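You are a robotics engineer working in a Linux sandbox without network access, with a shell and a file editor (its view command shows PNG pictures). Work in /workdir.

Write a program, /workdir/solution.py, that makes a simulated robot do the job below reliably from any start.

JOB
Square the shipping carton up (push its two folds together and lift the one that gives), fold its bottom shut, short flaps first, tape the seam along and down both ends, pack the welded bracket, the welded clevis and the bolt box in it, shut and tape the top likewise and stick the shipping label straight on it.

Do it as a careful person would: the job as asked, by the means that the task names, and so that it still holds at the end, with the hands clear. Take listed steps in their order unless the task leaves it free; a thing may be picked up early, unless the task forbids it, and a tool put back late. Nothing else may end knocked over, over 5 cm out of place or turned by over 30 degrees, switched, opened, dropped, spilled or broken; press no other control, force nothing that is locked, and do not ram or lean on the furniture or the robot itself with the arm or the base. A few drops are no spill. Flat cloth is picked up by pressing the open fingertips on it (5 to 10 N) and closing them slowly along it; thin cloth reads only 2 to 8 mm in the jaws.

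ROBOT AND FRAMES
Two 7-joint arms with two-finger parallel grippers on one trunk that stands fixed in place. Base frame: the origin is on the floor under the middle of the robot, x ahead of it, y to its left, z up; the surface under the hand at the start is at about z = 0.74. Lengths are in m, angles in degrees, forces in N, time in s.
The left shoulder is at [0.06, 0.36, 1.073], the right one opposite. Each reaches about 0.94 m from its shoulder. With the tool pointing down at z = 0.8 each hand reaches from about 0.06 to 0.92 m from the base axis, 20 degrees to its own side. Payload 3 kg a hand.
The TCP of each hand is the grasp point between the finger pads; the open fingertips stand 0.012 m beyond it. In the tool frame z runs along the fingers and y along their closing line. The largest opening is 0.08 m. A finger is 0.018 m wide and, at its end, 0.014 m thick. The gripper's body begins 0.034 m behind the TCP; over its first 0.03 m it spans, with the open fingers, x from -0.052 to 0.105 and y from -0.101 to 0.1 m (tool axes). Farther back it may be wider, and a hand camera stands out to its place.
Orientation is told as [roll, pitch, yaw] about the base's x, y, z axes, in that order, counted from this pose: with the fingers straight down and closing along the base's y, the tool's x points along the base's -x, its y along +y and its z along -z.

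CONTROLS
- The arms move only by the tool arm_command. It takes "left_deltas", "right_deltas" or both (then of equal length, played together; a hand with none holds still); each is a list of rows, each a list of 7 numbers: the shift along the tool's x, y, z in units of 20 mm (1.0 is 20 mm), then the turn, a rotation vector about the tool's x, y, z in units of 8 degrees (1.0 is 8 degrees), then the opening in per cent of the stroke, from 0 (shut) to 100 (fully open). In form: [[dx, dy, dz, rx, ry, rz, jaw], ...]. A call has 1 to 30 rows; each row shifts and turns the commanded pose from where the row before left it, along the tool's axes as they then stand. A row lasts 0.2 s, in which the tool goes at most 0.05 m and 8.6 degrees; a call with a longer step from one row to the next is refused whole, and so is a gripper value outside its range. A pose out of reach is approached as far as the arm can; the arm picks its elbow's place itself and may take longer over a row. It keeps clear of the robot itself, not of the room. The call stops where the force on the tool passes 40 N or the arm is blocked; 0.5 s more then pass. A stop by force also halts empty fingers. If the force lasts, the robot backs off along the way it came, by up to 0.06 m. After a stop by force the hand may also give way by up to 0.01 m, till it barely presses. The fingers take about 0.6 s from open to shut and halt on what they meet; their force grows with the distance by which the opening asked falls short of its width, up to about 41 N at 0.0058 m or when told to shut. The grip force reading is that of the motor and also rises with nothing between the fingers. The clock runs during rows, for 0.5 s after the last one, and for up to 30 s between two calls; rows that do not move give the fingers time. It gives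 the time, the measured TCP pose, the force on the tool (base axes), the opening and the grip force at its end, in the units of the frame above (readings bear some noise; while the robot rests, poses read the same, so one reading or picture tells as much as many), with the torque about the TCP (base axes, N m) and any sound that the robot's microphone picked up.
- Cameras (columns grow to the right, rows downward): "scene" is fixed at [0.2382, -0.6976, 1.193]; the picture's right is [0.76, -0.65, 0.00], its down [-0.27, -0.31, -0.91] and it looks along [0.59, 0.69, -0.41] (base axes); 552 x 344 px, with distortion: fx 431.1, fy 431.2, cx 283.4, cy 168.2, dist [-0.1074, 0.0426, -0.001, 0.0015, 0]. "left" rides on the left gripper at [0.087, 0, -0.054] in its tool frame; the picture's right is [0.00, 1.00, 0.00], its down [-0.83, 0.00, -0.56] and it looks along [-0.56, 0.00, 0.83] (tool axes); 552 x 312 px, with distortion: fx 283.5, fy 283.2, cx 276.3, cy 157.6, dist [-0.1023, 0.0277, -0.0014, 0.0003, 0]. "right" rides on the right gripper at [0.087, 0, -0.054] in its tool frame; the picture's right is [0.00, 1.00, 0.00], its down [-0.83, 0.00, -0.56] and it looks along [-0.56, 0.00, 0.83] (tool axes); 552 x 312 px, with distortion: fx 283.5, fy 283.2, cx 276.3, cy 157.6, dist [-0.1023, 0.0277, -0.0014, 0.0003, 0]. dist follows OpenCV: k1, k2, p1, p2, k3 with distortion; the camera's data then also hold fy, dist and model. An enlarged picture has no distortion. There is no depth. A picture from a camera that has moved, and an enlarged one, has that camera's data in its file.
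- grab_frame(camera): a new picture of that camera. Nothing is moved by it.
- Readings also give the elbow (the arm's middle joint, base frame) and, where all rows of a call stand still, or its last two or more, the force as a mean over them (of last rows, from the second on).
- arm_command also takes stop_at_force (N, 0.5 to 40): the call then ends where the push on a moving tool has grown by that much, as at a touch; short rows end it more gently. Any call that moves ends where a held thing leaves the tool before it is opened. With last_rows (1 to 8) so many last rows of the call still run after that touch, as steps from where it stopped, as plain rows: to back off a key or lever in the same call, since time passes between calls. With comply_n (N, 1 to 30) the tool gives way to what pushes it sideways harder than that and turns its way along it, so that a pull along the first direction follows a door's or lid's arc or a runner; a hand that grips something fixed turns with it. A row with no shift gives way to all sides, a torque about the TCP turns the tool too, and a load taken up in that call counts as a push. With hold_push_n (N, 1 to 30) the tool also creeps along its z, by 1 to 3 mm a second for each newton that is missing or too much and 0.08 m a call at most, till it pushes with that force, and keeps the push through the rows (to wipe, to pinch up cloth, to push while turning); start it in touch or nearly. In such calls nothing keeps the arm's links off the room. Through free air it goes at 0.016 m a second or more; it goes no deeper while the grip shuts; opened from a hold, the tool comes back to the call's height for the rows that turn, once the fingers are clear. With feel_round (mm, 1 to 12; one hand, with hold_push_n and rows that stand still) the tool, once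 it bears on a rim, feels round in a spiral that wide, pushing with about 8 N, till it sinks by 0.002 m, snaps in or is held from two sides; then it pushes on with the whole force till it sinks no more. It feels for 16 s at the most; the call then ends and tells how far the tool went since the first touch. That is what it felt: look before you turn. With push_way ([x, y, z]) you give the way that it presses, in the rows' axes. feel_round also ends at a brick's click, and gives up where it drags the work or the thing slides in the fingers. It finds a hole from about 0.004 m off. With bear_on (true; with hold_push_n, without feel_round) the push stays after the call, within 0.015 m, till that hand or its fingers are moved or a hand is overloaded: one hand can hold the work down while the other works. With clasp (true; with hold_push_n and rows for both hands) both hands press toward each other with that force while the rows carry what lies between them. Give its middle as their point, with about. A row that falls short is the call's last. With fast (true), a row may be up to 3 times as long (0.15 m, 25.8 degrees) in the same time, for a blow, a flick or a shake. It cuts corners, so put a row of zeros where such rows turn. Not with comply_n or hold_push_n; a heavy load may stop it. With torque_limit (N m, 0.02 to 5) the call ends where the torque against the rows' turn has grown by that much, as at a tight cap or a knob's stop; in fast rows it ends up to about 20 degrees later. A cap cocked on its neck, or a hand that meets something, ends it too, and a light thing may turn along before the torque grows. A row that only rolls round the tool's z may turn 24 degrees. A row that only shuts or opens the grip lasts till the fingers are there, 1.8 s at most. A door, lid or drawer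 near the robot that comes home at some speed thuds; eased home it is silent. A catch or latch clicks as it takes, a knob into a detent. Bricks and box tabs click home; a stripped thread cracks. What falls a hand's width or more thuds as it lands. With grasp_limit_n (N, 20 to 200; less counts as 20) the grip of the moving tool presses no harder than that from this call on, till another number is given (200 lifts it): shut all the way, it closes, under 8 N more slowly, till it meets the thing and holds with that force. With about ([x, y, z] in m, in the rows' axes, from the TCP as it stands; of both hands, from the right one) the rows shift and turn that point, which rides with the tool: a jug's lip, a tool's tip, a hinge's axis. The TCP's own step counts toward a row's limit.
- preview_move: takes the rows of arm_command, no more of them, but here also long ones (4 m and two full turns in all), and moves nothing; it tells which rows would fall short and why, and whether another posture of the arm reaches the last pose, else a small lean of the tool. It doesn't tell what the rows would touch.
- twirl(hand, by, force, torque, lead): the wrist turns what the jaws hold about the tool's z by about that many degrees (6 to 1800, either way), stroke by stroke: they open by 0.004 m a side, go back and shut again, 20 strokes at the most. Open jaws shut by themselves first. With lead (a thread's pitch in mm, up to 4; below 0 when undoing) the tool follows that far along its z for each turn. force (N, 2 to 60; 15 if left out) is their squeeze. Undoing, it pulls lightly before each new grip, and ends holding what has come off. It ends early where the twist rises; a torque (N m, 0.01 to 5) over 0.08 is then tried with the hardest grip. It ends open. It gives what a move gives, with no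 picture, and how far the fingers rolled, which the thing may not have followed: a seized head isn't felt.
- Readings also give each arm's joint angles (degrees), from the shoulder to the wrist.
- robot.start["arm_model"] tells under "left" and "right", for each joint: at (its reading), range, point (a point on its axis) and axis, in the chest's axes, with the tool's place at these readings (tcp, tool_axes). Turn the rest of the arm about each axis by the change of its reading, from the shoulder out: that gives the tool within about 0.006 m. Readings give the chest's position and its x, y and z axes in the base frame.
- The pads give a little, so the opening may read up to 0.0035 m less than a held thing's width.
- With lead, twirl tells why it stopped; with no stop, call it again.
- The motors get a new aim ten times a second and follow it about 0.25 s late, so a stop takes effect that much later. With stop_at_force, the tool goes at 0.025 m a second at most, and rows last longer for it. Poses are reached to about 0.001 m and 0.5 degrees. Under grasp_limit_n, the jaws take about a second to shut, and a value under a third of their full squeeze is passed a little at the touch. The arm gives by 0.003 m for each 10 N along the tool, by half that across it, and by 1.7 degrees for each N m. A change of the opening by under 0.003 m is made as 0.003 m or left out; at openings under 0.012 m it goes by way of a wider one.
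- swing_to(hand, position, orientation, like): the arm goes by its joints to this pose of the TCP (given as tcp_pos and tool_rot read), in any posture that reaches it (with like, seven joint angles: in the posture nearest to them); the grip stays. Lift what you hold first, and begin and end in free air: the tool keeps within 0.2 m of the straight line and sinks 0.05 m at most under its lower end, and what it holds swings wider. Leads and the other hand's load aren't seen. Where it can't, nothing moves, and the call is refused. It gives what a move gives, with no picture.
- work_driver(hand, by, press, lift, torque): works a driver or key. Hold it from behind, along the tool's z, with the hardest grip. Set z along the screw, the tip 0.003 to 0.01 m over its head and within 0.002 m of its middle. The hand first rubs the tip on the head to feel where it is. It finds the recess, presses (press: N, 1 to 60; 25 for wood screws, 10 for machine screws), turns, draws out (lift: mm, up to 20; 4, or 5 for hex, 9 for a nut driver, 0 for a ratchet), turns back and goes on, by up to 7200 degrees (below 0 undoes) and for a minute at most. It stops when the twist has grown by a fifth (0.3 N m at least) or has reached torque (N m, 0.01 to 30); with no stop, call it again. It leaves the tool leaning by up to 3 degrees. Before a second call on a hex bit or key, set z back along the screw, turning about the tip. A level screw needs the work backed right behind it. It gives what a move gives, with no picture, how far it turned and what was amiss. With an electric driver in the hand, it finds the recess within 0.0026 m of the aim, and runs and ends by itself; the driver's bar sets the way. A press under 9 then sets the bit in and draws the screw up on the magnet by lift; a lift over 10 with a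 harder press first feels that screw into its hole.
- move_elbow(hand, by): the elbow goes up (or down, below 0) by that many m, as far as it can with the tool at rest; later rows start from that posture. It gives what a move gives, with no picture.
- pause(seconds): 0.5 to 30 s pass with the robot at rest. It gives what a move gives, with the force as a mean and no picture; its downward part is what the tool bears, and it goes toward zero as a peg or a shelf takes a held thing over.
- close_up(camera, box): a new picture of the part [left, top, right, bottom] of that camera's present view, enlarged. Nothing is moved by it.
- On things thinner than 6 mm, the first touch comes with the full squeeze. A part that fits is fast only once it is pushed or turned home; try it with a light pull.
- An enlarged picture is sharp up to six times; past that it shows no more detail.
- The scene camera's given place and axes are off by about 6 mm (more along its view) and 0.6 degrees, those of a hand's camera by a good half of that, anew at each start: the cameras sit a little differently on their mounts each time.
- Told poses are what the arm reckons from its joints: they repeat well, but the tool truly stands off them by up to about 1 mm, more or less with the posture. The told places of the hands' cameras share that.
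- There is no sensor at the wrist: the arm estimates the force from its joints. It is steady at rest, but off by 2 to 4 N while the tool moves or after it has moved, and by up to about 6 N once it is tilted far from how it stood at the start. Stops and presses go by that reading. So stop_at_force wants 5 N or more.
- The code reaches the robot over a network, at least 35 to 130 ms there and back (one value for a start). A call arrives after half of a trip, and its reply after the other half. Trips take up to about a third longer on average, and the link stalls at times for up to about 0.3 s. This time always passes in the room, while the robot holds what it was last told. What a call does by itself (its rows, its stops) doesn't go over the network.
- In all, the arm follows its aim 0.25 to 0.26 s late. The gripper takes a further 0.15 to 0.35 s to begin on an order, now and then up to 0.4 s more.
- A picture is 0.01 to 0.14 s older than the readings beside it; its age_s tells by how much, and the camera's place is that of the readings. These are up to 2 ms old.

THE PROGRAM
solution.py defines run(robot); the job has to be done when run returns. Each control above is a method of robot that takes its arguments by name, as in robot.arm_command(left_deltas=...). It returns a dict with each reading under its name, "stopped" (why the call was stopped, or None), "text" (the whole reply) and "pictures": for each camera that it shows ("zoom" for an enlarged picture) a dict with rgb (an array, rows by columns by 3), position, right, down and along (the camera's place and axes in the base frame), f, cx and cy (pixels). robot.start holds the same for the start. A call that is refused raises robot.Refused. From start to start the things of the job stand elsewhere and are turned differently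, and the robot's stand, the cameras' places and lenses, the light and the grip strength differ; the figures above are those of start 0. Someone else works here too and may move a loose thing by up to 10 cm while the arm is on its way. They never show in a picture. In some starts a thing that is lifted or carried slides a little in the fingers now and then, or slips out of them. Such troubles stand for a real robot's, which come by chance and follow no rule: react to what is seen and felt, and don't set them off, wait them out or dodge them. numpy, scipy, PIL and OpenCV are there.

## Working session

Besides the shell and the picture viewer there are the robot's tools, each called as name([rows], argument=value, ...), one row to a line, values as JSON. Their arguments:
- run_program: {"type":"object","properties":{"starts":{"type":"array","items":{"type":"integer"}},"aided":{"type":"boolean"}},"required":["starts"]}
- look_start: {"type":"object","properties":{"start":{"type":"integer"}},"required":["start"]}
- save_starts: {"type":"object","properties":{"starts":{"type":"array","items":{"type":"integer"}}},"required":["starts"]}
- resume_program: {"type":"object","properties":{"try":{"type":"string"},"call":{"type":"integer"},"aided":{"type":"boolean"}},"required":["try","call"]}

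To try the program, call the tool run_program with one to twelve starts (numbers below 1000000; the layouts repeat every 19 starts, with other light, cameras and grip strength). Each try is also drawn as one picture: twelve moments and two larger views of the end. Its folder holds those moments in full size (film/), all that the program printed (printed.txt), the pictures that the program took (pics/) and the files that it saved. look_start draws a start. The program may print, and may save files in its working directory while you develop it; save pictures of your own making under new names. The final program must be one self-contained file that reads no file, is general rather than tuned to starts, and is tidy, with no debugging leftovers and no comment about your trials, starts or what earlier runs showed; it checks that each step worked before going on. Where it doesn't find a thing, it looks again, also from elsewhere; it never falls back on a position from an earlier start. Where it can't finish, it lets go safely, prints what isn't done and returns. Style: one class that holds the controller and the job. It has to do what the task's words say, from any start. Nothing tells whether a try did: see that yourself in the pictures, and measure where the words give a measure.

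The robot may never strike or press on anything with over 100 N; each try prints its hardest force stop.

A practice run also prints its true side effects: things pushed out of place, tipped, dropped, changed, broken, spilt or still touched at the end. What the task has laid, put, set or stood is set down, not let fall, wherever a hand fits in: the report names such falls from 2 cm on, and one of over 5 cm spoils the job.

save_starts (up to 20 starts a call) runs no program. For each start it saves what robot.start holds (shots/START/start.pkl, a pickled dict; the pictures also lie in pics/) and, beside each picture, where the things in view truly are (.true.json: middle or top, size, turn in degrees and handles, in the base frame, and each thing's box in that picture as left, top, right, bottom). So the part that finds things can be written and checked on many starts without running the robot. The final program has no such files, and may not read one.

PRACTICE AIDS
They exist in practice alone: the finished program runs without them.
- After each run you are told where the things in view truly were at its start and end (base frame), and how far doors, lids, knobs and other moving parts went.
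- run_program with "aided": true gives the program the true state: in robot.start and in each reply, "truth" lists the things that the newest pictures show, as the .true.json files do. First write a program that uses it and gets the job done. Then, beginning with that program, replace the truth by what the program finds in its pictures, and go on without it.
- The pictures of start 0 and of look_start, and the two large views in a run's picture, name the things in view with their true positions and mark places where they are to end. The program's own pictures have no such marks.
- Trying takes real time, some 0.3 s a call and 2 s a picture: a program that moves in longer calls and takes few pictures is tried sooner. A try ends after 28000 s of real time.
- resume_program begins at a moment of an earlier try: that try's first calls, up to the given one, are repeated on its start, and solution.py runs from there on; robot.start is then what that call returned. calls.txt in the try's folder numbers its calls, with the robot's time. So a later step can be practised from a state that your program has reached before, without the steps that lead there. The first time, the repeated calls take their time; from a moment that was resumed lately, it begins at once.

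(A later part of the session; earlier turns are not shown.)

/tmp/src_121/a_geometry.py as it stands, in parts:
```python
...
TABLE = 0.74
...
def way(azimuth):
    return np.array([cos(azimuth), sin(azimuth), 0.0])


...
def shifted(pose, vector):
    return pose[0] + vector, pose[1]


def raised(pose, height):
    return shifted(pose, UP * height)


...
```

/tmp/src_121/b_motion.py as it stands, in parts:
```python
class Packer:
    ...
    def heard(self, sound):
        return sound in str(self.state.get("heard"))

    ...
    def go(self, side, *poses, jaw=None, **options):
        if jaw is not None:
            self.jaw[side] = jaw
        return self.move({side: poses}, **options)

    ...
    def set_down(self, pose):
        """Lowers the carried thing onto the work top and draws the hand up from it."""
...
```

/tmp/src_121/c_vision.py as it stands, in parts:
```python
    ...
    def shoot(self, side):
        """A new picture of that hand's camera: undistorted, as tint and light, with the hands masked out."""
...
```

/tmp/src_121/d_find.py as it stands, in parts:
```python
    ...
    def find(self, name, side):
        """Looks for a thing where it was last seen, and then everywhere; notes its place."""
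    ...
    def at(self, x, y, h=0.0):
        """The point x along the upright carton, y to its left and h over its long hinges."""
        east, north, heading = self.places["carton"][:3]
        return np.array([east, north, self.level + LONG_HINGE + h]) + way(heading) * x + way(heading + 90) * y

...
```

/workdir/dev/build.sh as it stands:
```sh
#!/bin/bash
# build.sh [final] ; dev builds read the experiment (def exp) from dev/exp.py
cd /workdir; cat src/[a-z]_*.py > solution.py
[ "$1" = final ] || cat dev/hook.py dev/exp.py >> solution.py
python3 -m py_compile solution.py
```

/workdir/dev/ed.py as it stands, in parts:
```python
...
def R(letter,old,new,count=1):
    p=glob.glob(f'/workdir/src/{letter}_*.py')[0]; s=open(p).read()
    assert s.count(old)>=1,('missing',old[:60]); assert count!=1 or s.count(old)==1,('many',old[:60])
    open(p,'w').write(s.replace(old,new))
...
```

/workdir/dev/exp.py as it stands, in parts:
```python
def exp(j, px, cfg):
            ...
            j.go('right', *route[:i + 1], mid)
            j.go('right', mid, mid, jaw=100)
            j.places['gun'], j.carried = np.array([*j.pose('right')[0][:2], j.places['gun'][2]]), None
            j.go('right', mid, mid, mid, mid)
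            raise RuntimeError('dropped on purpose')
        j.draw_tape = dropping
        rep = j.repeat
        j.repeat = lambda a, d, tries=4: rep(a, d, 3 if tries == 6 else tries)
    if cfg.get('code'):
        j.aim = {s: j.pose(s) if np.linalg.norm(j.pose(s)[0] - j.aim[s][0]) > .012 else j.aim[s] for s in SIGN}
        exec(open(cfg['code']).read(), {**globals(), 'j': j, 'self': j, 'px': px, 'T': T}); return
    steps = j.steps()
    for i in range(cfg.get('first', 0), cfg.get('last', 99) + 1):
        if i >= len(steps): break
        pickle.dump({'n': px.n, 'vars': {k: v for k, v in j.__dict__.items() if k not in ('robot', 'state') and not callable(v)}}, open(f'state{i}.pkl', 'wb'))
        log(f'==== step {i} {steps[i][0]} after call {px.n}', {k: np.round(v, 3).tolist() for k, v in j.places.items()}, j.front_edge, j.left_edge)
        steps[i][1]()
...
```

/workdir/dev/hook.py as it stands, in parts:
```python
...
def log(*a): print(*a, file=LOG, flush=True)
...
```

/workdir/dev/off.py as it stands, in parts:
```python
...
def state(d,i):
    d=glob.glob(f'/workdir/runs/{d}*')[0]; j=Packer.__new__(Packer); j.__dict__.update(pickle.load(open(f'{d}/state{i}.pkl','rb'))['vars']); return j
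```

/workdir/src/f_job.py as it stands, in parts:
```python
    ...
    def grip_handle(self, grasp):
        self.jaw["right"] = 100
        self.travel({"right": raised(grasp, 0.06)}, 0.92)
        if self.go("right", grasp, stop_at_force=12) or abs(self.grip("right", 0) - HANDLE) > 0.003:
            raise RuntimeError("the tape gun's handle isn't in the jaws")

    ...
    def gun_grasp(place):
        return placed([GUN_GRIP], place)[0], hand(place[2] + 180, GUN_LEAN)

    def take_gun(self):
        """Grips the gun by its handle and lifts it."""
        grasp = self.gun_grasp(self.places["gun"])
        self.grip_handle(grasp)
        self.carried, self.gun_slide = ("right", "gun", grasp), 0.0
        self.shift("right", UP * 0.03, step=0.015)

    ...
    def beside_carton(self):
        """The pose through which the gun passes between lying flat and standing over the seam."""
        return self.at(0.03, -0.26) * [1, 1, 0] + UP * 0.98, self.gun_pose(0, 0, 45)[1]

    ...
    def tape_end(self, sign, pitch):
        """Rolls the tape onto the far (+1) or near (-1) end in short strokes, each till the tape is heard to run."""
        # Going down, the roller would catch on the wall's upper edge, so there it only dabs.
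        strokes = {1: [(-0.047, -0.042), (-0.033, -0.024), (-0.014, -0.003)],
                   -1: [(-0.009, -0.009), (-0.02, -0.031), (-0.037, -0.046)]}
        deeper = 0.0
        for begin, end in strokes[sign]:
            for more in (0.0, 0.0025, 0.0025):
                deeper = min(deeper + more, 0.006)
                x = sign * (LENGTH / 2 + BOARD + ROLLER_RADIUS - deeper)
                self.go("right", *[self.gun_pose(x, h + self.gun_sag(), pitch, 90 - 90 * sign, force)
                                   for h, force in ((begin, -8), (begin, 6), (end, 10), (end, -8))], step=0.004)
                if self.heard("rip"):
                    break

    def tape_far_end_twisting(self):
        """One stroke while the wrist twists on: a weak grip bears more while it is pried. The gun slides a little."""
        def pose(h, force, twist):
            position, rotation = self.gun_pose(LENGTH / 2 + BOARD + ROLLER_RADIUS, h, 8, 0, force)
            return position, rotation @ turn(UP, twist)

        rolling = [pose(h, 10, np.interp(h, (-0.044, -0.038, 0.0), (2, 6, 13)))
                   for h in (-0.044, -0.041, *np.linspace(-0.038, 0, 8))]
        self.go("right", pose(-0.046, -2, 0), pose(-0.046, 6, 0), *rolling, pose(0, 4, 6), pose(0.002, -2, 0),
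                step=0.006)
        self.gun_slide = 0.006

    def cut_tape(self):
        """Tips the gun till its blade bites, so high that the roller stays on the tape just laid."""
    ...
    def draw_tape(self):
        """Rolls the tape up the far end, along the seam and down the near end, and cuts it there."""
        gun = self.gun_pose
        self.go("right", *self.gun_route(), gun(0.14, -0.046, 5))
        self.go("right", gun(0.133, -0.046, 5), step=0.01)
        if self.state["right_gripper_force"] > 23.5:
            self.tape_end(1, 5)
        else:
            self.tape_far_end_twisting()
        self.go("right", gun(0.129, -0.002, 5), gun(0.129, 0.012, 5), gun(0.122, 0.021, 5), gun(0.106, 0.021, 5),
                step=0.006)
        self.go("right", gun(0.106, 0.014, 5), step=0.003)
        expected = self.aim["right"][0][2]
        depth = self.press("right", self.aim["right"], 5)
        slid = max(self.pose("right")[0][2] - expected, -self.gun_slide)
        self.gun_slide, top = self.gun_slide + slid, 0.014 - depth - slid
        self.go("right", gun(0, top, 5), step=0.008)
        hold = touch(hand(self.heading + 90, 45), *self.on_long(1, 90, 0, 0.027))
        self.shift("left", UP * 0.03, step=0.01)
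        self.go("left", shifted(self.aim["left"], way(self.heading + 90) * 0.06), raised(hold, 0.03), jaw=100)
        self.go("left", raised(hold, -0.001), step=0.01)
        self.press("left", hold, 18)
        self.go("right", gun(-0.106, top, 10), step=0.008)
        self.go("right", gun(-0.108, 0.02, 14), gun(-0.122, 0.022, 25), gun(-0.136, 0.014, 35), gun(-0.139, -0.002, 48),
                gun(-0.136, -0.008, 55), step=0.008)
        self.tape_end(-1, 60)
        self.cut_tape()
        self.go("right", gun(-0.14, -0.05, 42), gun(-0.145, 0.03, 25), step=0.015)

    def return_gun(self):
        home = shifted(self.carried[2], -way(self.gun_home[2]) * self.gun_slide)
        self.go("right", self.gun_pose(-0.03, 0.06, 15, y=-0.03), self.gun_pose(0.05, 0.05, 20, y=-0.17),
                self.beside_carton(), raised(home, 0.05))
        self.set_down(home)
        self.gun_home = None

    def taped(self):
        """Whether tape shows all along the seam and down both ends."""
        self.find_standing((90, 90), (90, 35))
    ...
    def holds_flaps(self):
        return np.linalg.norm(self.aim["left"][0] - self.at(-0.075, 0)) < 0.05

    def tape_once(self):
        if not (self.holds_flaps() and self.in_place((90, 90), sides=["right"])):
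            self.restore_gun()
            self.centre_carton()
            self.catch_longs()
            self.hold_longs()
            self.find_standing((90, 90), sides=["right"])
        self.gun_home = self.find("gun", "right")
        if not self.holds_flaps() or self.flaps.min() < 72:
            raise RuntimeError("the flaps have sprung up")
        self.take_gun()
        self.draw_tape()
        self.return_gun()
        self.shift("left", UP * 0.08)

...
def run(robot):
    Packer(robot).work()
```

View /workdir/out/a.png

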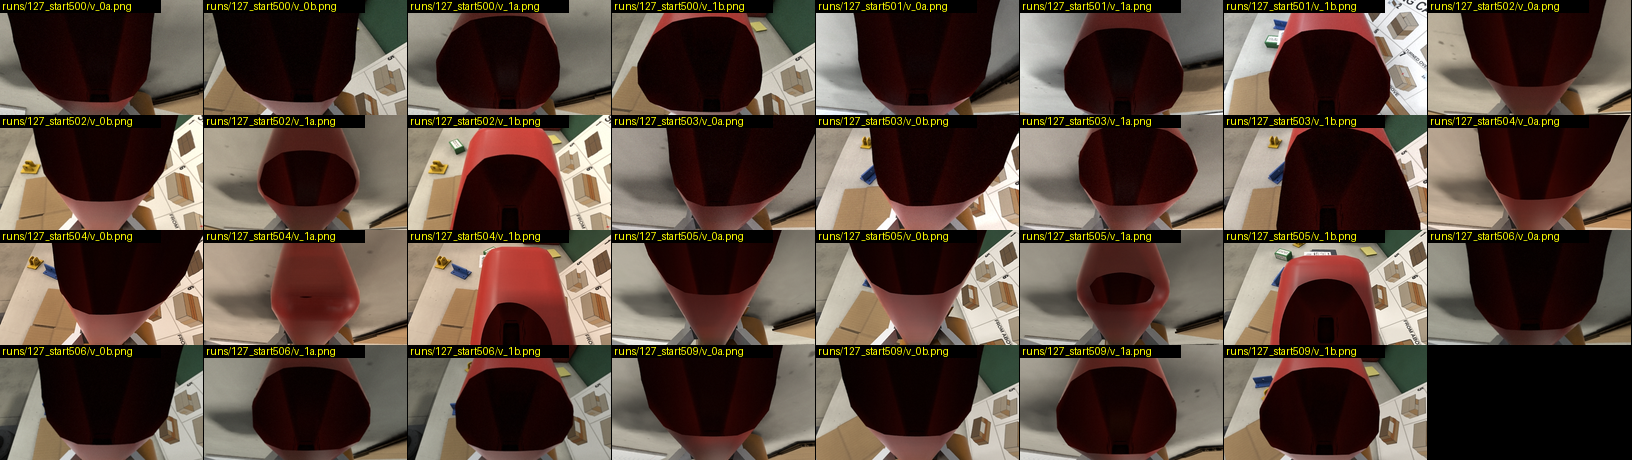

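```bash
cd /workdir/dev; python3 - <<'EOF'
from ed import *
R('f','''    def take_gun(self):
        """Grips the gun by its handle and lifts it."""
        grasp = self.gun_grasp(self.places["gun"])
        self.grip_handle(grasp)
''','''    def gun_sits(self):
        """Whether the handle's tail darkens the hand's camera, as it does till the gun has slid by about 0.02 m."""
        return np.mean(self.shoot("right")["light"][:12] < 0.15) > 0.45

    def check_gun(self):
        if not self.gun_sits():
            raise RuntimeError("the tape gun doesn't sit right in the jaws")

    def take_gun(self):
        """Grips the gun by its handle and lifts it."""
        grasp = self.gun_grasp(self.places["gun"])
        self.grip_handle(grasp)
        self.check_gun()
''')
R('f','''        """Rolls the tape onto the far (+1) or near (-1) end in short strokes, each till the tape is heard to run."""''',
'''        """Rolls the tape onto the far (+1) or near (-1) end in short strokes; True if it was heard to run."""''')
R('f','''        deeper = 0.0
        for begin, end in strokes[sign]:''','''        deeper, caught = 0.0, False
        for begin, end in strokes[sign]:''')
R('f','''                if self.heard("rip"):
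                    break
''','''                if self.heard("rip"):
                    caught = True
                    break
        return caught
''')
R('f','''        self.gun_slide = 0.006
''','''        self.gun_slide = 0.006
        return self.heard("rip")
''')
R('f','''        self.go("right", gun(0.133, -0.046, 5), step=0.01)
        if self.state["right_gripper_force"] > 23.5:
            self.tape_end(1, 5)
        else:
            self.tape_far_end_twisting()
''','''        self.go("right", gun(0.133, -0.046, 5), step=0.01)
        self.check_gun()
        if not (self.tape_end(1, 5) if self.state["right_gripper_force"] > 23.5 else self.tape_far_end_twisting()):
            raise RuntimeError("the tape doesn't catch")
        self.check_gun()
''')
R('f','''                self.beside_carton(), raised(home, 0.05))
        self.set_down(home)
        self.gun_home = None
''','''                self.beside_carton(), raised(home, 0.05))
        sat = self.gun_sits()
        self.set_down(home)
        if sat:
            self.gun_home = None
''')
R('f','''        self.gun_home = self.find("gun", "right")
        if not self.holds_flaps() or self.flaps.min() < 72:
            raise RuntimeError("the flaps have sprung up")
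        self.take_gun()
''','''        place = self.find("gun", "right")
        if not self.holds_flaps() or self.flaps.min() < 72:
            raise RuntimeError("the flaps have sprung up")
        self.take_gun()
        self.gun_home = place
''')
EOF
cd ..; grep -n "twisting" -A3 runs/11*/log.txt | grep -c twisting; grep -h "twisting" runs/11*/log.txt | head -3 | cut -c1-250; grep -n "def find_standing" -B2 src/d_find.py | head -3; grep -n "gun_home" src/*.py
```

```text
6
#122 232 draw_tape/tape_far_end_twisting R 798,-211,1106 F-3,1,-5 w22.1g22 q-1,33,-1,83,77,74,60 !! heard: rip, rip
#351 714 draw_tape/tape_far_end_twisting R 805,-214,1032 F-3,2,-5 w22.1g22 q-43,57,61,87,32,47,69 !! heard: rip, rip
#422 854 draw_tape/tape_far_end_twisting R 803,-211,1032 F-3,2,-5 w22.1g22 q8,39,-12,84,85,76,53 !! heard: rip, rip
61-        return self.look(**{side: (self.at(0, 0, -0.03), 190 - 90 * SIGN[side] + slant, 45, 0.4) for side in sides})
62-
63:    def find_standing(self, *stands, sides=SIGN):
src/b_motion.py:15:        self.gun_home, self.gun_slide = None, 0.0
src/c_vision.py:186:        if name == "gun" and self.gun_home is not None:
src/d_find.py:16:                                0.26 if self.gun_home is None else 0.42),
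src/f_job.py:275:    def carry_gun_home(self):
src/f_job.py:276:        home = self.gun_grasp(self.gun_home)
src/f_job.py:280:        self.places["gun"] = self.gun_home
src/f_job.py:298:        aside = way(heading + 90) * np.sign(way(heading + 90)[:2] @ (self.gun_home[:2] - [0.1, 0.05] - rim[:2]))
src/f_job.py:318:        start, goal = (placed([GUN_ROLL], place, TABLE + 0.029)[0] for place in (self.places["gun"], self.gun_home))
src/f_job.py:322:        spin = np.clip(wrap(self.gun_home[2] - self.places["gun"][2]), -100, 100) if close else 0.0
src/f_job.py:343:            miss = self.gun_home - self.places["gun"]
src/f_job.py:350:                self.carry_gun_home()
src/f_job.py:362:        if self.gun_home is not None and not restored():
src/f_job.py:364:        self.gun_home = None
src/f_job.py:456:        home = shifted(self.carried[2], -way(self.gun_home[2]) * self.gun_slide)
src/f_job.py:462:            self.gun_home = None
src/f_job.py:497:        self.gun_home = place
src/f_job.py:504:        if self.gun_home is not None:
```

```bash
cd /workdir; python3 - <<'EOF'
s=open('dev/exp.py').read()
add='''    if cfg.get('slide'):
        real_check, done = j.check_gun, set()
        rng = np.random.default_rng(int(abs(px.start['left_tcp_pos'][1] + px.start['right_tcp_pos'][2]) * 1e5))
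        def checking():
            if j.carried and j.level not in done:
                done.add(j.level); here = j.aim['right']; gap = rng.choice([0.025, 0.04, 0.06])
                low = raised(here, TABLE + gap + 0.012 - j.at(0, 0, -0.046)[2]); low = shifted(low, way(j.heading) * 0.012)
                log('  SLIDE', gap)
                j.go('right', low, step=0.02)
                try: j.go('right', low, low, low, jaw=31)
                except RuntimeError as e: log('  (', e)
                j.go('right', low, low, low, jaw=0)
                j.go('right', raised(low, 0.02), here, step=0.02)
            log('  dark', np.mean(j.shoot('right')['light'][:12] < 0.15))
            real_check()
        j.check_gun = checking
'''
s=s.replace("    if cfg.get('code'):", add+"    if cfg.get('code'):")
open('dev/exp.py','w').write(s)
EOF
echo '{"first":0,"last":7,"slide":1}' > out/cfg.json; dev/build.sh
```

```text
(no output)
```

run_program(starts=[516,518,505,102], aided=true)

```text
start 516: the program ran to its end; ended at 1600 s after 842 calls; force stops 0; side effects: dp bolts on the floor; dp bolts was dropped, not set down; bolt box was let fall 88 cm into its place; picture: runs/128_start516/film.png
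truly, at the start (base frame, m): shipping carton middle [0.73, -0.175, 0.742], turned -90.0 degrees; welded bracket middle [0.704, -0.008, 0.759], turned 169.0 degrees; shipping carton inside top [0.685, -0.175, 0.818], turned -90.0 degrees; welded clevis middle [0.646, 0.166, 0.759], turned 1.0 degrees; bolt box middle [0.571, 0.069, 0.756], turned -69.0 degrees; shipping label middle [0.82, 0.04, 0.815], turned -90.0 degrees; shipping carton back bottom flap middle [0.641, -0.325, 0.751], turned to 0.0 degrees (shut 90.0, open 0.0); shipping carton right bottom flap middle [0.645, -0.36, 0.744], turned to -0.0 degrees (shut 90.0, open 0.0); shipping carton front bottom flap middle [0.641, -0.175, 0.742], turned to 0.0 degrees (shut 90.0, open 0.0); shipping carton back wall middle [0.73, -0.325, 0.751], turned to 178.0 degrees (shut 90.0, open 0.0); shipping carton right wall middle [0.73, -0.36, 0.744], turned to 2.0 degrees (shut 90.0, open 0.0); shipping carton left bottom flap middle [0.645, -0.14, 0.748], turned to 0.0 degrees (shut 90.0, open 0.0); shipping carton left wall middle [0.73, -0.14, 0.748], turned to 2.0 degrees (shut 90.0, open 0.0); shipping carton back top flap middle [0.819, -0.325, 0.751], turned to 0.0 degrees (shut 90.0, open 0.0); shipping carton right top flap middle [0.815, -0.36, 0.744], turned to -0.0 degrees (shut 90.0, open 0.0); red tape gun middle [0.744, -0.556, 0.769], turned 10.0 degrees
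truly, at the end (base frame, m): shipping carton middle [0.665, -0.331, 0.792], turned 172.0 degrees; welded bracket middle [0.725, -0.231, 0.766], turned 172.0 degrees; shipping carton inside top [0.676, -0.255, 0.748], turned 172.0 degrees; welded clevis middle [0.711, -0.293, 0.766], turned -8.0 degrees; bolt box middle [0.36, 0.526, 0.016], turned 49.0 degrees; shipping label middle [0.82, 0.04, 0.815], turned -90.0 degrees; shipping carton left top flap middle [0.784, -0.271, 0.877], turned to 0.0 degrees (shut 90.0, open 0.0); shipping carton right top flap middle [0.563, -0.239, 0.877], turned to 1.1 degrees (shut 90.0, open 0.0); shipping carton front top flap middle [0.66, -0.367, 0.854], turned to -73.1 degrees (shut 90.0, open 0.0); shipping carton back top flap middle [0.687, -0.142, 0.854], turned to -74.1 degrees (shut 90.0, open 0.0); shipping carton back wall middle [0.681, -0.178, 0.792], turned to 92.6 degrees (shut 90.0, open 0.0); shipping carton left wall middle [0.784, -0.271, 0.792], turned to 87.4 degrees (shut 90.0, open 0.0); shipping carton right wall middle [0.563, -0.238, 0.792], turned to 87.4 degrees (shut 90.0, open 0.0); shipping carton front bottom flap middle [0.671, -0.293, 0.742], turned to 90.0 degrees (shut 90.0, open 0.0); shipping carton back bottom flap middle [0.676, -0.216, 0.742], turned to 90.0 degrees (shut 90.0, open 0.0); shipping carton left bottom flap middle [0.746, -0.267, 0.745], turned to 89.7 degrees (shut 90.0, open 0.0)
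truly, parts that move: shipping carton back bottom flap turns from 90 (shut) to 0 (open) degrees: 0 at the start, -1.5 to 90.3 on the way, 90 at the end; shipping carton right bottom flap turns from 90 (shut) to 0 (open) degrees: -0 at the start, -0 to 118.1 on the way, 89.7 at the end; shipping carton front bottom flap turns from 90 (shut) to 0 (open) degrees: 0 at the start, -1.4 to 90.3 on the way, 90 at the end; shipping carton back wall turns from 90 (shut) to 0 (open) degrees: 178 at the start, 45 to 178 on the way, 92.6 at the end; shipping carton right wall turns from 90 (shut) to 0 (open) degrees: 2 at the start, 2 to 135 on the way, 87.4 at the end; shipping carton left bottom flap turns from 90 (shut) to 0 (open) degrees: 0 at the start, 0 to 112.7 on the way, 89.7 at the end; shipping carton left wall turns from 90 (shut) to 0 (open) degrees: 2 at the start, 2 to 135 on the way, 87.4 at the end; shipping carton back top flap turns from 90 (shut) to 0 (open) degrees: 0 at the start, -143 to 6.3 on the way, -74.1 at the end
RuntimeError: the bolt box isn't to be seen

start 518: the program ran to its end; ended at 1271 s after 655 calls; force stops 0; side effects: none; picture: runs/128_start518/film.png
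truly, at the start (base frame, m): shipping carton middle [0.713, -0.323, 0.742], turned -73.0 degrees; welded bracket middle [0.687, -0.113, 0.759], turned -3.0 degrees; shipping carton inside top [0.67, -0.336, 0.818], turned -73.0 degrees; welded clevis middle [0.78, 0.083, 0.759], turned 149.0 degrees; bolt box middle [0.718, -0.015, 0.756], turned 123.0 degrees; shipping label middle [0.852, -0.087, 0.815], turned -106.0 degrees; shipping carton left bottom flap middle [0.621, -0.314, 0.748], turned to 0.0 degrees (shut 90.0, open 0.0); shipping carton front bottom flap middle [0.628, -0.349, 0.742], turned to 0.0 degrees (shut 90.0, open 0.0); shipping carton back bottom flap middle [0.671, -0.493, 0.751], turned to 0.0 degrees (shut 90.0, open 0.0); shipping carton left wall middle [0.702, -0.29, 0.748], turned to 2.0 degrees (shut 90.0, open 0.0); shipping carton right bottom flap middle [0.685, -0.525, 0.744], turned to -0.0 degrees (shut 90.0, open 0.0); shipping carton back wall middle [0.756, -0.467, 0.751], turned to 178.0 degrees (shut 90.0, open 0.0); shipping carton right wall middle [0.767, -0.5, 0.744], turned to 2.0 degrees (shut 90.0, open 0.0); shipping carton left top flap middle [0.783, -0.265, 0.748], turned to 0.0 degrees (shut 90.0, open 0.0); shipping carton front top flap middle [0.797, -0.297, 0.742], turned to 0.0 degrees (shut 90.0, open 0.0)
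truly, at the end (base frame, m): shipping carton middle [0.662, -0.345, 0.792], turned 170.0 degrees; shipping label middle [0.852, -0.087, 0.815], turned -106.0 degrees; shipping carton front top flap middle [0.669, -0.307, 0.843], turned to 90.2 degrees (shut 90.0, open 0.0); shipping carton right top flap middle [0.6, -0.255, 0.839], turned to 90.0 degrees (shut 90.0, open 0.0); shipping carton right wall middle [0.562, -0.25, 0.792], turned to 87.4 degrees (shut 90.0, open 0.0); shipping carton back top flap middle [0.675, -0.23, 0.843], turned to 90.3 degrees (shut 90.0, open 0.0); shipping carton left top flap middle [0.744, -0.283, 0.839], turned to 90.0 degrees (shut 90.0, open 0.0); red tape gun middle [0.757, -0.696, 0.769], turned 29.0 degrees; shipping carton left wall middle [0.782, -0.287, 0.792], turned to 87.4 degrees (shut 90.0, open 0.0)
truly, parts that move: shipping carton left bottom flap turns from 90 (shut) to 0 (open) degrees: 0 at the start, 0 to 117.8 on the way, 89.7 at the end; shipping carton front bottom flap turns from 90 (shut) to 0 (open) degrees: 0 at the start, -1.7 to 90.3 on the way, 90 at the end; shipping carton back bottom flap turns from 90 (shut) to 0 (open) degrees: 0 at the start, -0.9 to 90.3 on the way, 90 at the end; shipping carton left wall turns from 90 (shut) to 0 (open) degrees: 2 at the start, 2 to 135 on the way, 87.4 at the end; shipping carton right bottom flap turns from 90 (shut) to 0 (open) degrees: -0 at the start, -0 to 117.1 on the way, 89.7 at the end; shipping carton back wall turns from 90 (shut) to 0 (open) degrees: 178 at the start, 45 to 178 on the way, 92.6 at the end; shipping carton right wall turns from 90 (shut) to 0 (open) degrees: 2 at the start, 2 to 135 on the way, 87.4 at the end; shipping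 carton left top flap turns from 90 (shut) to 0 (open) degrees: 0 at the start, 0 to 117.7 on the way, 90 at the end

start 505: the program ran to its end; ended at 1267 s after 643 calls; force stops 0; side effects: none; picture: runs/128_start505/film.png
truly, at the start (base frame, m): shipping carton middle [0.738, -0.197, 0.742], turned -110.0 degrees; welded bracket middle [0.693, 0.002, 0.759], turned -113.0 degrees; shipping carton inside top [0.697, -0.182, 0.818], turned -110.0 degrees; welded clevis middle [0.763, 0.276, 0.759], turned 50.0 degrees; bolt box middle [0.689, 0.154, 0.756], turned -27.0 degrees; shipping label middle [0.851, 0.047, 0.815], turned -93.0 degrees; shipping carton back bottom flap middle [0.604, -0.308, 0.751], turned to 0.0 degrees (shut 90.0, open 0.0); shipping carton right bottom flap middle [0.595, -0.342, 0.744], turned to -0.0 degrees (shut 90.0, open 0.0); shipping carton front bottom flap middle [0.655, -0.167, 0.742], turned to 0.0 degrees (shut 90.0, open 0.0); shipping carton back wall middle [0.687, -0.338, 0.751], turned to 178.0 degrees (shut 90.0, open 0.0); shipping carton left bottom flap middle [0.671, -0.135, 0.748], turned to 0.0 degrees (shut 90.0, open 0.0); shipping carton left wall middle [0.75, -0.164, 0.748], turned to 2.0 degrees (shut 90.0, open 0.0); label feeder middle [0.877, 0.046, 0.777], turned -93.0 degrees; shipping carton back top flap middle [0.77, -0.369, 0.751], turned to 0.0 degrees (shut 90.0, open 0.0); shipping carton front top flap middle [0.822, -0.228, 0.742], turned to 0.0 degrees (shut 90.0, open 0.0); shipping carton left top flap middle [0.83, -0.194, 0.748], turned to 0.0 degrees (shut 90.0, open 0.0)
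truly, at the end (base frame, m): shipping carton middle [0.663, -0.336, 0.792], turned 171.0 degrees; shipping label middle [0.851, 0.047, 0.815], turned -93.0 degrees; shipping carton front top flap middle [0.669, -0.298, 0.843], turned to 90.2 degrees (shut 90.0, open 0.0); shipping carton right top flap middle [0.598, -0.247, 0.839], turned to 90.0 degrees (shut 90.0, open 0.0); shipping carton right wall middle [0.561, -0.243, 0.792], turned to 87.4 degrees (shut 90.0, open 0.0); shipping carton back top flap middle [0.674, -0.221, 0.843], turned to 90.3 degrees (shut 90.0, open 0.0); shipping carton left top flap middle [0.744, -0.272, 0.839], turned to 90.0 degrees (shut 90.0, open 0.0); red tape gun middle [0.742, -0.558, 0.769], turned 3.0 degrees
truly, parts that move: shipping carton back bottom flap turns from 90 (shut) to 0 (open) degrees: 0 at the start, -1.5 to 90.3 on the way, 90 at the end; shipping carton right bottom flap turns from 90 (shut) to 0 (open) degrees: -0 at the start, -0 to 118.6 on the way, 89.7 at the end; shipping carton front bottom flap turns from 90 (shut) to 0 (open) degrees: 0 at the start, -1.5 to 90.3 on the way, 90 at the end; shipping carton back wall turns from 90 (shut) to 0 (open) degrees: 178 at the start, 45 to 178 on the way, 92.6 at the end; shipping carton left bottom flap turns from 90 (shut) to 0 (open) degrees: 0 at the start, 0 to 114.9 on the way, 89.7 at the end; shipping carton left wall turns from 90 (shut) to 0 (open) degrees: 2 at the start, 2 to 135 on the way, 87.4 at the end; shipping carton back top flap turns from 90 (shut) to 0 (open) degrees: 0 at the start, -142.4 to 90.3 on the way, 90.3 at the end; shipping carton front top flap turns from 90 (shut) to 0 (open) degrees: 0 at the start, -142.9 to 90.3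 on the way, 90.2 at the end

start 102: the program ran to its end; ended at 1082 s after 543 calls; force stops 0; side effects: none; picture: runs/128_start102/film.png
truly, at the start (base frame, m): shipping carton middle [0.695, -0.197, 0.742], turned -79.0 degrees; welded bracket middle [0.691, 0.17, 0.759], turned 160.0 degrees; shipping carton inside top [0.652, -0.205, 0.818], turned -79.0 degrees; welded clevis middle [0.806, 0.173, 0.759], turned -112.0 degrees; bolt box middle [0.676, 0.048, 0.756], turned 170.0 degrees; shipping label middle [0.764, 0.011, 0.815], turned -89.0 degrees; shipping carton back bottom flap middle [0.637, -0.361, 0.751], turned to 0.0 degrees (shut 90.0, open 0.0); shipping carton front bottom flap middle [0.608, -0.214, 0.742], turned to 0.0 degrees (shut 90.0, open 0.0); shipping carton left bottom flap middle [0.605, -0.178, 0.748], turned to 0.0 degrees (shut 90.0, open 0.0); shipping carton right bottom flap middle [0.647, -0.394, 0.744], turned to -0.0 degrees (shut 90.0, open 0.0); label feeder middle [0.79, 0.012, 0.777], turned -89.0 degrees; shipping carton back wall middle [0.724, -0.344, 0.751], turned to 178.0 degrees (shut 90.0, open 0.0); shipping carton left wall middle [0.689, -0.162, 0.748], turned to 2.0 degrees (shut 90.0, open 0.0)
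truly, at the end (base frame, m): shipping carton middle [0.661, -0.334, 0.792], turned 171.0 degrees; shipping label middle [0.764, 0.011, 0.815], turned -89.0 degrees; shipping carton front top flap middle [0.667, -0.296, 0.843], turned to 90.2 degrees (shut 90.0, open 0.0); shipping carton right top flap middle [0.598, -0.244, 0.839], turned to 90.0 degrees (shut 90.0, open 0.0); shipping carton right wall middle [0.56, -0.239, 0.792], turned to 87.4 degrees (shut 90.0, open 0.0); shipping carton back top flap middle [0.674, -0.219, 0.843], turned to 90.3 degrees (shut 90.0, open 0.0); shipping carton left top flap middle [0.743, -0.271, 0.839], turned to 90.0 degrees (shut 90.0, open 0.0); red tape gun middle [0.759, -0.522, 0.769], turned 14.0 degrees
truly, parts that move: shipping carton back bottom flap turns from 90 (shut) to 0 (open) degrees: 0 at the start, -0.7 to 90.3 on the way, 90 at the end; shipping carton front bottom flap turns from 90 (shut) to 0 (open) degrees: 0 at the start, -0.8 to 90.3 on the way, 90 at the end; shipping carton left bottom flap turns from 90 (shut) to 0 (open) degrees: 0 at the start, 0 to 117.8 on the way, 89.7 at the end; shipping carton right bottom flap turns from 90 (shut) to 0 (open) degrees: -0 at the start, -0 to 118 on the way, 89.7 at the end; shipping carton back wall turns from 90 (shut) to 0 (open) degrees: 178 at the start, 45 to 178 on the way, 92.6 at the end; shipping carton left wall turns from 90 (shut) to 0 (open) degrees: 2 at the start, 2 to 135 on the way, 87.4 at the end; shipping carton back top flap turns from 90 (shut) to 0 (open) degrees: 0 at the start, -143 to 90.3 on the way, 90.3 at the end; shipping carton front top flap turns from 90 (shut) to 0 (open) degrees: 0 at the start, -142.4 to 90.3 on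 the way, 90.2 at the end
```

```bash
cd /workdir; for s in 516 518 505 102; do echo == $s; grep -h "SLIDE\|dark\|^RuntimeError\|>> taped\|^  ( " runs/128_start$s/log.txt | cut -c1-70 | tr '\n' ';' | cut -c1-900; echo; done; grep -n "bolt box" runs/128_start516/log.txt | cut -c1-200 | head -24
```

```text
== 516
  dark 0.7681159420289855;RuntimeError: stopped in row 11 (right hand): the held thing left the ;  >> taped () False;RuntimeError: stopped in row 4 (right hand): the held thing left the t;  dark 0.7644927536231884;  dark 0.7657004830917874;  SLIDE 0.04;  dark 0.07140700483091787;RuntimeError: the tape gun doesn't sit right in the jaws;  >> taped () False;  dark 0.761322463768116;  dark 0.7640398550724637;RuntimeError: stopped in row 10 (right hand): the held thing left the ;  >> taped () False;  dark 0.7626811594202898;  dark 0.7744565217391305;  dark 0.7718900966183575;  dark 0.7679649758454107;  >> taped () True;RuntimeError: stopped in row 11 (right hand): the held thing left the ;RuntimeError: stopped in row 7 (right hand): the held thing left the t;RuntimeError: the bolt box isn't to be seen;RuntimeError: the bolt box isn't to be seen;RuntimeError: the bolt box isn't to be seen;Runt

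== 518
  dark 0.7889492753623188;  SLIDE 0.06;  dark 0.12182971014492754;RuntimeError: the tape gun doesn't sit right in the jaws;  >> taped () False;  dark 0.7607185990338164;  dark 0.7548309178743962;  dark 0.8143115942028986;  dark 0.8226147342995169;  >> taped () True;RuntimeError: stopped in row 3 (right hand): the held thing left the t;  dark 0.7817028985507246;  SLIDE 0.06;  dark 0.07216183574879227;RuntimeError: the tape gun doesn't sit right in the jaws;  >> taped () False;  dark 0.7868357487922706;  dark 0.742602657004831;RuntimeError: stopped in row 28 (right hand): the held thing left the ;  >> taped () False;  dark 0.7717391304347826;  dark 0.7481884057971014;  dark 0.8289553140096618;  dark 0.8362016908212561;  >> taped () True;

== 505
RuntimeError: stopped in row 3 (left hand): the held thing left the to;  dark 0.7241847826086957;  SLIDE 0.04;  dark 0.20274758454106281;RuntimeError: the tape gun doesn't sit right in the jaws;  >> taped () False;  dark 0.7258454106280193;  dark 0.7258454106280193;RuntimeError: stopped in row 5 (right hand): the held thing left the t;  >> taped () False;  dark 0.7272041062801933;  dark 0.7259963768115942;  dark 0.6370772946859904;  >> taped () True;RuntimeError: stopped in row 5 (right hand): the held thing left the t;  dark 0.7252415458937198;  SLIDE 0.025;  dark 0.11684782608695653;RuntimeError: the tape gun doesn't sit right in the jaws;  >> taped () False;  dark 0.7250905797101449;  dark 0.7235809178743962;  dark 0.7229770531400966;  dark 0.7222222222222222;  >> taped () True;

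== 102
  dark 0.7853260869565217;  SLIDE 0.04;  dark 0.0009057971014492754;RuntimeError: the tape gun doesn't sit right in the jaws;  >> taped () False;  dark 0.7865338164251208;  dark 0.7794384057971014;  dark 0.7670591787439613;  dark 0.7749094202898551;  >> taped () True;  dark 0.7814009661835749;  SLIDE 0.04;  dark 0.0;RuntimeError: the tape gun doesn't sit right in the jaws;  >> taped () False;  dark 0.7688707729468599;  dark 0.777475845410628;  dark 0.767512077294686;  dark 0.7740036231884058;  >> taped () True;

12:  >> spot bolt box [  0.5715   0.0701 111.3396] match 1.00 truth ([0.571, 0.069, 0.756], -69.0, 0)
13:==== step 1 square the carton up after call 6 {'carton': [0.731, -0.25, -89.98, 2.0], 'gun': [0.744, -0.555, 10.34], 'feeder': [0.822, 0.04, 0.144], 'bracket': [0.705, -0.007, 168.835], 'clevis': [
17:  >> spot bolt box [  0.572    0.0701 111.08  ] match 1.00 truth ([0.571, 0.069, 0.756], -69.0, 0)
29:  >> spot bolt box [ 0.5737  0.2922 19.7065] match 1.00 truth ([0.573, 0.291, 0.756], 20.0, 0)
111:==== step 2 fold the bottom shut after call 91 {'carton': [0.626, -0.254, -89.355, 89.022], 'gun': [0.744, -0.555, 10.34], 'feeder': [0.822, 0.04, 0.144], 'bracket': [0.725, 0.352, 20.193], 'clevi
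152:==== step 3 tape the bottom after call 127 {'carton': [0.672, -0.255, -8.006, 86.854], 'gun': [0.744, -0.555, 10.34], 'feeder': [0.822, 0.04, 0.144], 'bracket': [0.725, 0.352, 20.193], 'clevis': [
631:==== step 4 turn the carton over after call 504 {'carton': [0.671, -0.254, -7.475, 87.056], 'gun': [0.748, -0.559, 10.019], 'feeder': [0.822, 0.04, 0.144], 'bracket': [0.725, 0.352, 20.193], 'clev
658:==== step 5 pack the parts after call 526 {'carton': [0.674, -0.253, -8.372, 92.29], 'gun': [0.748, -0.559, 10.019], 'feeder': [0.822, 0.04, 0.144], 'bracket': [0.725, 0.352, 20.193], 'clevis': [0
794:  >> spot bolt box [ 0.574   0.292  19.7724] match 1.00 truth ([0.573, 0.291, 0.756], 20.0, 0)
798:  >> spot bolt box [ 0.5698  0.2905 19.5079] match 1.00 truth ([0.573, 0.291, 0.756], 20.0, 0)
829:  >> packed ('bolt box',) False
833:  >> spot bolt box None match 0.04 truth ([0.36, 0.526, 0.016], 49.0, 0)
837:  >> spot bolt box None match 0.00 truth ([0.36, 0.526, 0.016], 49.0, 0)
841:  >> spot bolt box None match 0.00 truth ([0.36, 0.526, 0.016], 49.0, 0)
845:  >> spot bolt box None match 0.00 truth ([0.36, 0.526, 0.016], 49.0, 0)
849:  >> spot bolt box None match 0.00 truth ([0.36, 0.526, 0.016], 49.0, 0)
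856:RuntimeError: the bolt box isn't to be seen
875:  >> packed ('bolt box',) False
880:  >> spot bolt box None match 0.06 truth ([0.36, 0.526, 0.016], 49.0, 0)
884:  >> spot bolt box None match 0.00 truth ([0.36, 0.526, 0.016], 49.0, 0)
888:  >> spot bolt box None match 0.00 truth ([0.36, 0.526, 0.016], 49.0, 0)
892:  >> spot bolt box None match 0.00 truth ([0.36, 0.526, 0.016], 49.0, 0)
896:  >> spot bolt box None match 0.00 truth ([0.36, 0.526, 0.016], 49.0, 0)
903:RuntimeError: the bolt box isn't to be seen
```

```bash
cd /workdir; cat src/e_parts.py
```

```text
    # ------------------------------------------------------------------ handling the parts

    def clearance(self, points, *but):
        """How far the points keep from the bounding boxes of all things but the named ones."""
        gap = 1.0
        for name, place in self.places.items():
            if name not in but:
                local = (points - [place[0], place[1], TABLE]) @ turn(UP, place[2])
                for solid in BOUNDS.get(name) or CARTON_BOUNDS[self.level]:
                    gap = min(gap, np.maximum(solid.min(axis=0) - local, local - solid.max(axis=0)).max(axis=1).min())
        return gap

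    def opening(self, name):
        return 0.04 if name == "gun" else 0.08 if name in self.tipped else PARTS[name][0] + 0.026

    def room(self, side, pose, name):
        """The clearance of a hand that is opened for the named part, at that pose and on its way there."""
        if not self.reaches(side, pose, 0.004):
            return -1.0
        points = hand_points(pose, self.opening(name))
        return min(points[:, 2].min() - TABLE,
                   *(self.clearance(points + UP * height, name) for height in (0, 0.04, 0.08)))

    def grasps(self, name, place, packing):
        """Poses that hold a part across its width, the plainest first; for packing, it has to hang low from them."""
        _, deep, shallow = PARTS[name]
        if name in self.tipped:
            ways = [(0, 0.772, 0, askew, 0) for askew in (0, 15, -15, 90)]
        elif not packing:
            slide = 0.006 if name == "clevis" else 0.02
            ways = [(lean, height, aside, askew, cant) for askew, cant in ((0, 0), (12, 0), (-12, 0), (0, 9), (0, -9))
                    for aside in (0, slide, -slide) for lean in (0, 20, -20, 35)
                    for height in (deep, shallow - (abs(lean) + abs(cant)) / 3000)]
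        elif name == "bolt box":
            ways = [(30, 0.778, 0.025, 0, 0), (-30, 0.778, -0.025, 0, 0)]
        else:
            ways = [(0, shallow, 0, 0, 0)]
        return [(np.array([*place[:2], height]) + way(azimuth) * aside,
                 turn(way(azimuth), cant) @ hand(azimuth + askew, lean))
                for lean, height, aside, askew, cant in ways
                for azimuth in 180 + wrap(place[2], 180) + np.array([0, 180])]

    def best_grasp(self, side, name, place, packing):
        """The first grasp with ample room, else the one with the most; None if there is no room."""
        best, most = None, 0.0015
        for pose in self.grasps(name, place, packing):
            gap = self.room(side, pose, name)
            if gap > most:
                best, most = pose, gap
            if gap > 0.009:
                break
        return best

    def pick(self, side, name, packing):
        """Takes a part up after a last look from close above it; gives the grasp, or None if there is none now."""
        for _ in range(5):
            pose = self.best_grasp(side, name, self.places[name], packing)
            if pose is None:
                return None
            self.jaw[side] = 100
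            self.travel({side: raised(pose, 0.11)}, 0.98)
            before, tipped, place = self.places[name], name in self.tipped, self.spot([self.shoot(side)], name)
            self.places[name] = self.find(name, side) if place is None else place
            if place is None or np.hypot(*(place - before)[:2]) > 0.012 or tipped != (name in self.tipped):
                continue
            spin = turn(UP, np.clip(wrap(place[2] - before[2], 180), -15, 15))
            pose = spin @ (pose[0] - [*before[:2], 0]) + [*place[:2], 0], spin @ pose[1]
            self.go(side, raised(pose, 0.06), jaw=self.opening(name) / 0.0008)
            if not self.go(side, pose, stop_at_force=12):
                width = self.grip(side, 0)
                if width > 0.003 if tipped else abs(width - PARTS[name][0] + 0.001) < 0.004:
                    self.carried = side, name, pose
                    self.shift(side, UP * 0.03, step=0.01)
                    return pose
            self.grip(side, self.opening(name) / 0.0008)
            self.shift(side, UP * 0.1)
        raise RuntimeError(f"the {name} can't be gripped")

    def carry_height(self, name, start, end):
        """The least height of the TCP at which the hand and the part in it pass over all things between two poses."""
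        bulk = np.vstack([disc(0, 0, 0.055, [TABLE - start[0][2]]),
                          *(hand_points((0, pose[1]), 0.04)[::5] for pose in (start, end))])
        points = (np.linspace(start[0], end[0], 12)[:, None] + bulk).reshape(-1, 3)
        return start[0][2] + next((lift for lift in (0.03, 0.06, 0.1)
                                   if self.clearance(points + UP * lift, name) > 0.012), 0.19)

    def free_spot(self, side, name, grasp, least_y):
        """A roomy place left of least_y where this hand can put the part, best in reach of the right hand."""
        place, choices = self.places[name], []
        spin = turn(UP, wrap(200 - bearing(grasp[1][:, 0])))
        heading = wrap(place[2] + bearing(spin[:, 0]), 180)
        for x in np.arange(self.front_edge + 0.045, 0.86, 0.025):
            for y in np.arange(least_y, self.left_edge - 0.04, 0.02):
                pose = spin @ (grasp[0] - [*place[:2], 0]) + [x, y, 0], spin @ grasp[1]
                if self.reaches(side, pose, 0.015):
                    space = self.clearance(np.array([[x, y, TABLE]]), name)
                    handy = any(self.reaches("right", each, 0.015) for each in self.grasps(name, (x, y, heading), True))
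                    bonus = handy * (0.05 if self.level == ON_BOTTOM else 0.012)
                    choices.append((min(space, 0.075) + bonus + 0.002 * y - 0.002 * x, pose, (x, y, heading)))
        for _, pose, spot in sorted(choices, key=lambda choice: -choice[0]):
            if self.room(side, pose, name) > 0.003:
                if self.level != ON_BOTTOM or self.best_grasp("right", name, spot, True):
                    return pose, np.array(spot)
        return None

    def draw(self, side, name, poses, jaw):
        """Presses the fingertips on a thing's top at the first pose and draws it along the others."""
        self.rest(OTHER[side])
        self.jaw[side] = jaw
        self.travel({side: raised(poses[0], 0.07)}, 0.98)
        self.go(side, raised(poses[0], -0.012), stop_at_force=6)
        top = self.aim[side][0][2] - poses[0][0][2]
        top -= self.press(side, self.aim[side], 9)
        self.go(side, *[raised(pose, top) for pose in poses], step=0.012)
        self.shift(side, UP * 0.06)
        self.places[name] = self.places[name] + (poses[-1][0] - poses[0][0]) * [1, 1, 0]

    def way_out(self, name):
        """The hand and the poses that draw a hemmed-in part past all things to where it can be gripped."""
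        def space(shift):
            return self.clearance(np.vstack(placed(SHAPES[name], place + shift)), name)

        def open_way(shift):
            x, y, _ = place + shift
            return (self.front_edge + 0.045 < x < 0.88 and y < self.left_edge - 0.04
                    and min(space(shift * share) for share in (0.25, 0.5, 0.75, 1)) > min(0.004, space(0) - 0.001))

        place = self.places[name]
        top = np.array([*place[:2], TABLE + 0.036])
        stances = [(side, touch(hand(self.heading + azimuth, lean), top, UP))
                   for lean, side, azimuth in product((0, 25, 40), SIGN, range(0, 360, 15))]
        stances = [(side, pose) for side, pose in stances if self.room(side, pose, name) > 0.004]
        shifts = [way(azimuth) * length for length in (0.05, 0.1) for azimuth in range(0, 360, 30)]
        for shift in sorted(filter(open_way, shifts), key=space, reverse=True):
            for side, pose in stances:
                poses = [shifted(pose, shift * share) for share in (0, 0.5, 1)]
                if all(self.room(side, each, name) > 0.004 for each in poses):
                    if any(self.best_grasp(each, name, place + shift, False) for each in SIGN):
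                        return side, poses
                    break
        raise RuntimeError(f"no hand can move the {name}")

    def relay(self, name, least_y):
        """Moves a part to a free spot left of least_y; where no hand has room for that, draws it into the open."""
        for side in SIGN:
            grasp = self.best_grasp(side, name, self.places[name], False)
            if grasp is None or self.free_spot(side, name, grasp, least_y) is None:
                continue
            self.rest(OTHER[side])
            grasp = self.pick(side, name, False)
            if grasp is not None:
                pose, spot = self.free_spot(side, name, grasp, least_y) or (grasp, self.places[name])
                self.travel({side: raised(pose, 0.03)}, self.carry_height(name, grasp, pose), step=0.035)
                self.places[name] = spot
                self.set_down(pose)
                return
        side, poses = self.way_out(name)
        self.draw(side, name, poses, 0)

    def clear_parts(self, least_y):
        """Moves the parts that are in the way of the work on the carton, as far as a hand gets at them."""
        def clear(place):
            return place[0] > 0.79 or place[1] > least_y - (0.06 if place[0] > self.front_edge + 0.15 else 0.01)

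        for name in sorted(PARTS, key=lambda name: -self.places[name][1]):
            if not clear(self.places[name]):
                with suppress(RuntimeError):
                    self.repeat(lambda: self.relay(name, least_y), lambda: clear(self.find(name, "left")))
```

```bash
cd /workdir; sed -n 795,806p runs/128_start516/log.txt | cut -c1-260; grep "step 5" runs/128_start516/log.txt | cut -c200-; grep -h "pick/\|put_in" runs/128_start*/log.txt | grep "left the" | cut -c1-170; grep -h "put_in/travel" runs/1[012]*/log.txt | grep "left the" | cut -c1-150 | head -30
```

```text
#633 1286 rest/travel L 499,501,1068 F1,-0,1 w53.9 q-10,-15,-7,135,-2,59,-16
#634 1292 pick/travel R 551,285,888 F-2,-0,-1 w79.7 q44,51,14,76,-48,36,66
#635 pic136 right
  >> spot bolt box [ 0.5698  0.2905 19.5079] match 1.00 truth ([0.573, 0.291, 0.756], 20.0, 0)
#636 1293 put_in/pick R 547,284,838 F-1,-1,1 w70.7 q46,56,11,75,-50,32,70
#637 1296 put_in/pick R 548,284,778 F1,-1,-1 w70.7 q48,63,8,71,-51,29,72
#638 1297 pick/grip R 548,284,778 F1,-1,-1 w44.3g36 q48,63,8,71,-51,29,72
#639 1299 put_in/pick R 547,283,808 F0,-1,-2 w44.3g36 q46,59,11,73,-52,31,72
#640 1301 put_in/travel R 559,252,950 F-1,0,2 w0.0g28 q34,42,22,85,-43,34,45 !! heard: thud, thud, thud stopped in row 7 (right hand): the held thing left the tool; the commanded pose is now the measured one
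  !! LET GO ~~~~~~^^^^^^^^^^^^^^^^^^^^^^^^^^^^^^^^^^^^^^^^^^^^^^^^^^^^^
  File "solution.py", line 300, in travel
    self.move(routes, **options)
7, 0.167, 180.995], 'bolt box': [0.574, 0.292, 19.707]} 0.528 0.3979999999999998
#431 838 put_in/travel R 668,165,935 F-2,1,-1 w0.7 q36,54,18,61,-49,65,93 !! heard: thud stopped in row 5 (right hand): the held thing left the tool; the commanded pose i
#550 1116 put_in/travel R 724,-68,928 F0,1,0 w0.0g26 q21,40,4,81,-3,59,34 !! heard: thud stopped in row 11 (right hand): the held thing left the tool; the commanded pose 
#640 1301 put_in/travel R 559,252,950 F-1,0,2 w0.0g28 q34,42,22,85,-43,34,45 !! heard: thud, thud, thud stopped in row 7 (right hand): the held thing left the tool; the c
#331 626 put_in/pick R 576,129,813 F3,0,-1 w0.0g16 q38,48,7,86,-7,46,27 !! stopped in row 3 (right hand): the held thing left the tool; the commanded pose is now the meas
#281 555 put_in/travel R 544,282,886 F0,-2,3 w0.0g29 q42,51,17,78,-52,36,67 !! stopped in row 3 (right hand): the held thing left the tool; the comman
#294 604 put_in/travel R 674,-5,951 F2,3,0 w34.3 q-6,44,45,86,-25,61,-92 !! heard: thud stopped in row 21 (right hand): the held thing left the tool; 
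#214 420 put_in/travel R 624,149,891 F-1,1,-0 w0.0g18 q36,50,9,69,-8,61,26 !! stopped in row 3 (right hand): the held thing left the tool; the command
#431 838 put_in/travel R 668,165,935 F-2,1,-1 w0.7 q36,54,18,61,-49,65,93 !! heard: thud stopped in row 5 (right hand): the held thing left the tool; 
#550 1116 put_in/travel R 724,-68,928 F0,1,0 w0.0g26 q21,40,4,81,-3,59,34 !! heard: thud stopped in row 11 (right hand): the held thing left the tool;
#640 1301 put_in/travel R 559,252,950 F-1,0,2 w0.0g28 q34,42,22,85,-43,34,45 !! heard: thud, thud, thud stopped in row 7 (right hand): the held thing 
```

```bash
cd /workdir; dev/build.sh final; cp solution.py /tmp/final_129.py; awk 'length>120' solution.py; wc -l solution.py; grep -n "open(\|pickle\|truth\|log(" solution.py | grep -v "np.log"
```

```text
1639 solution.py
```

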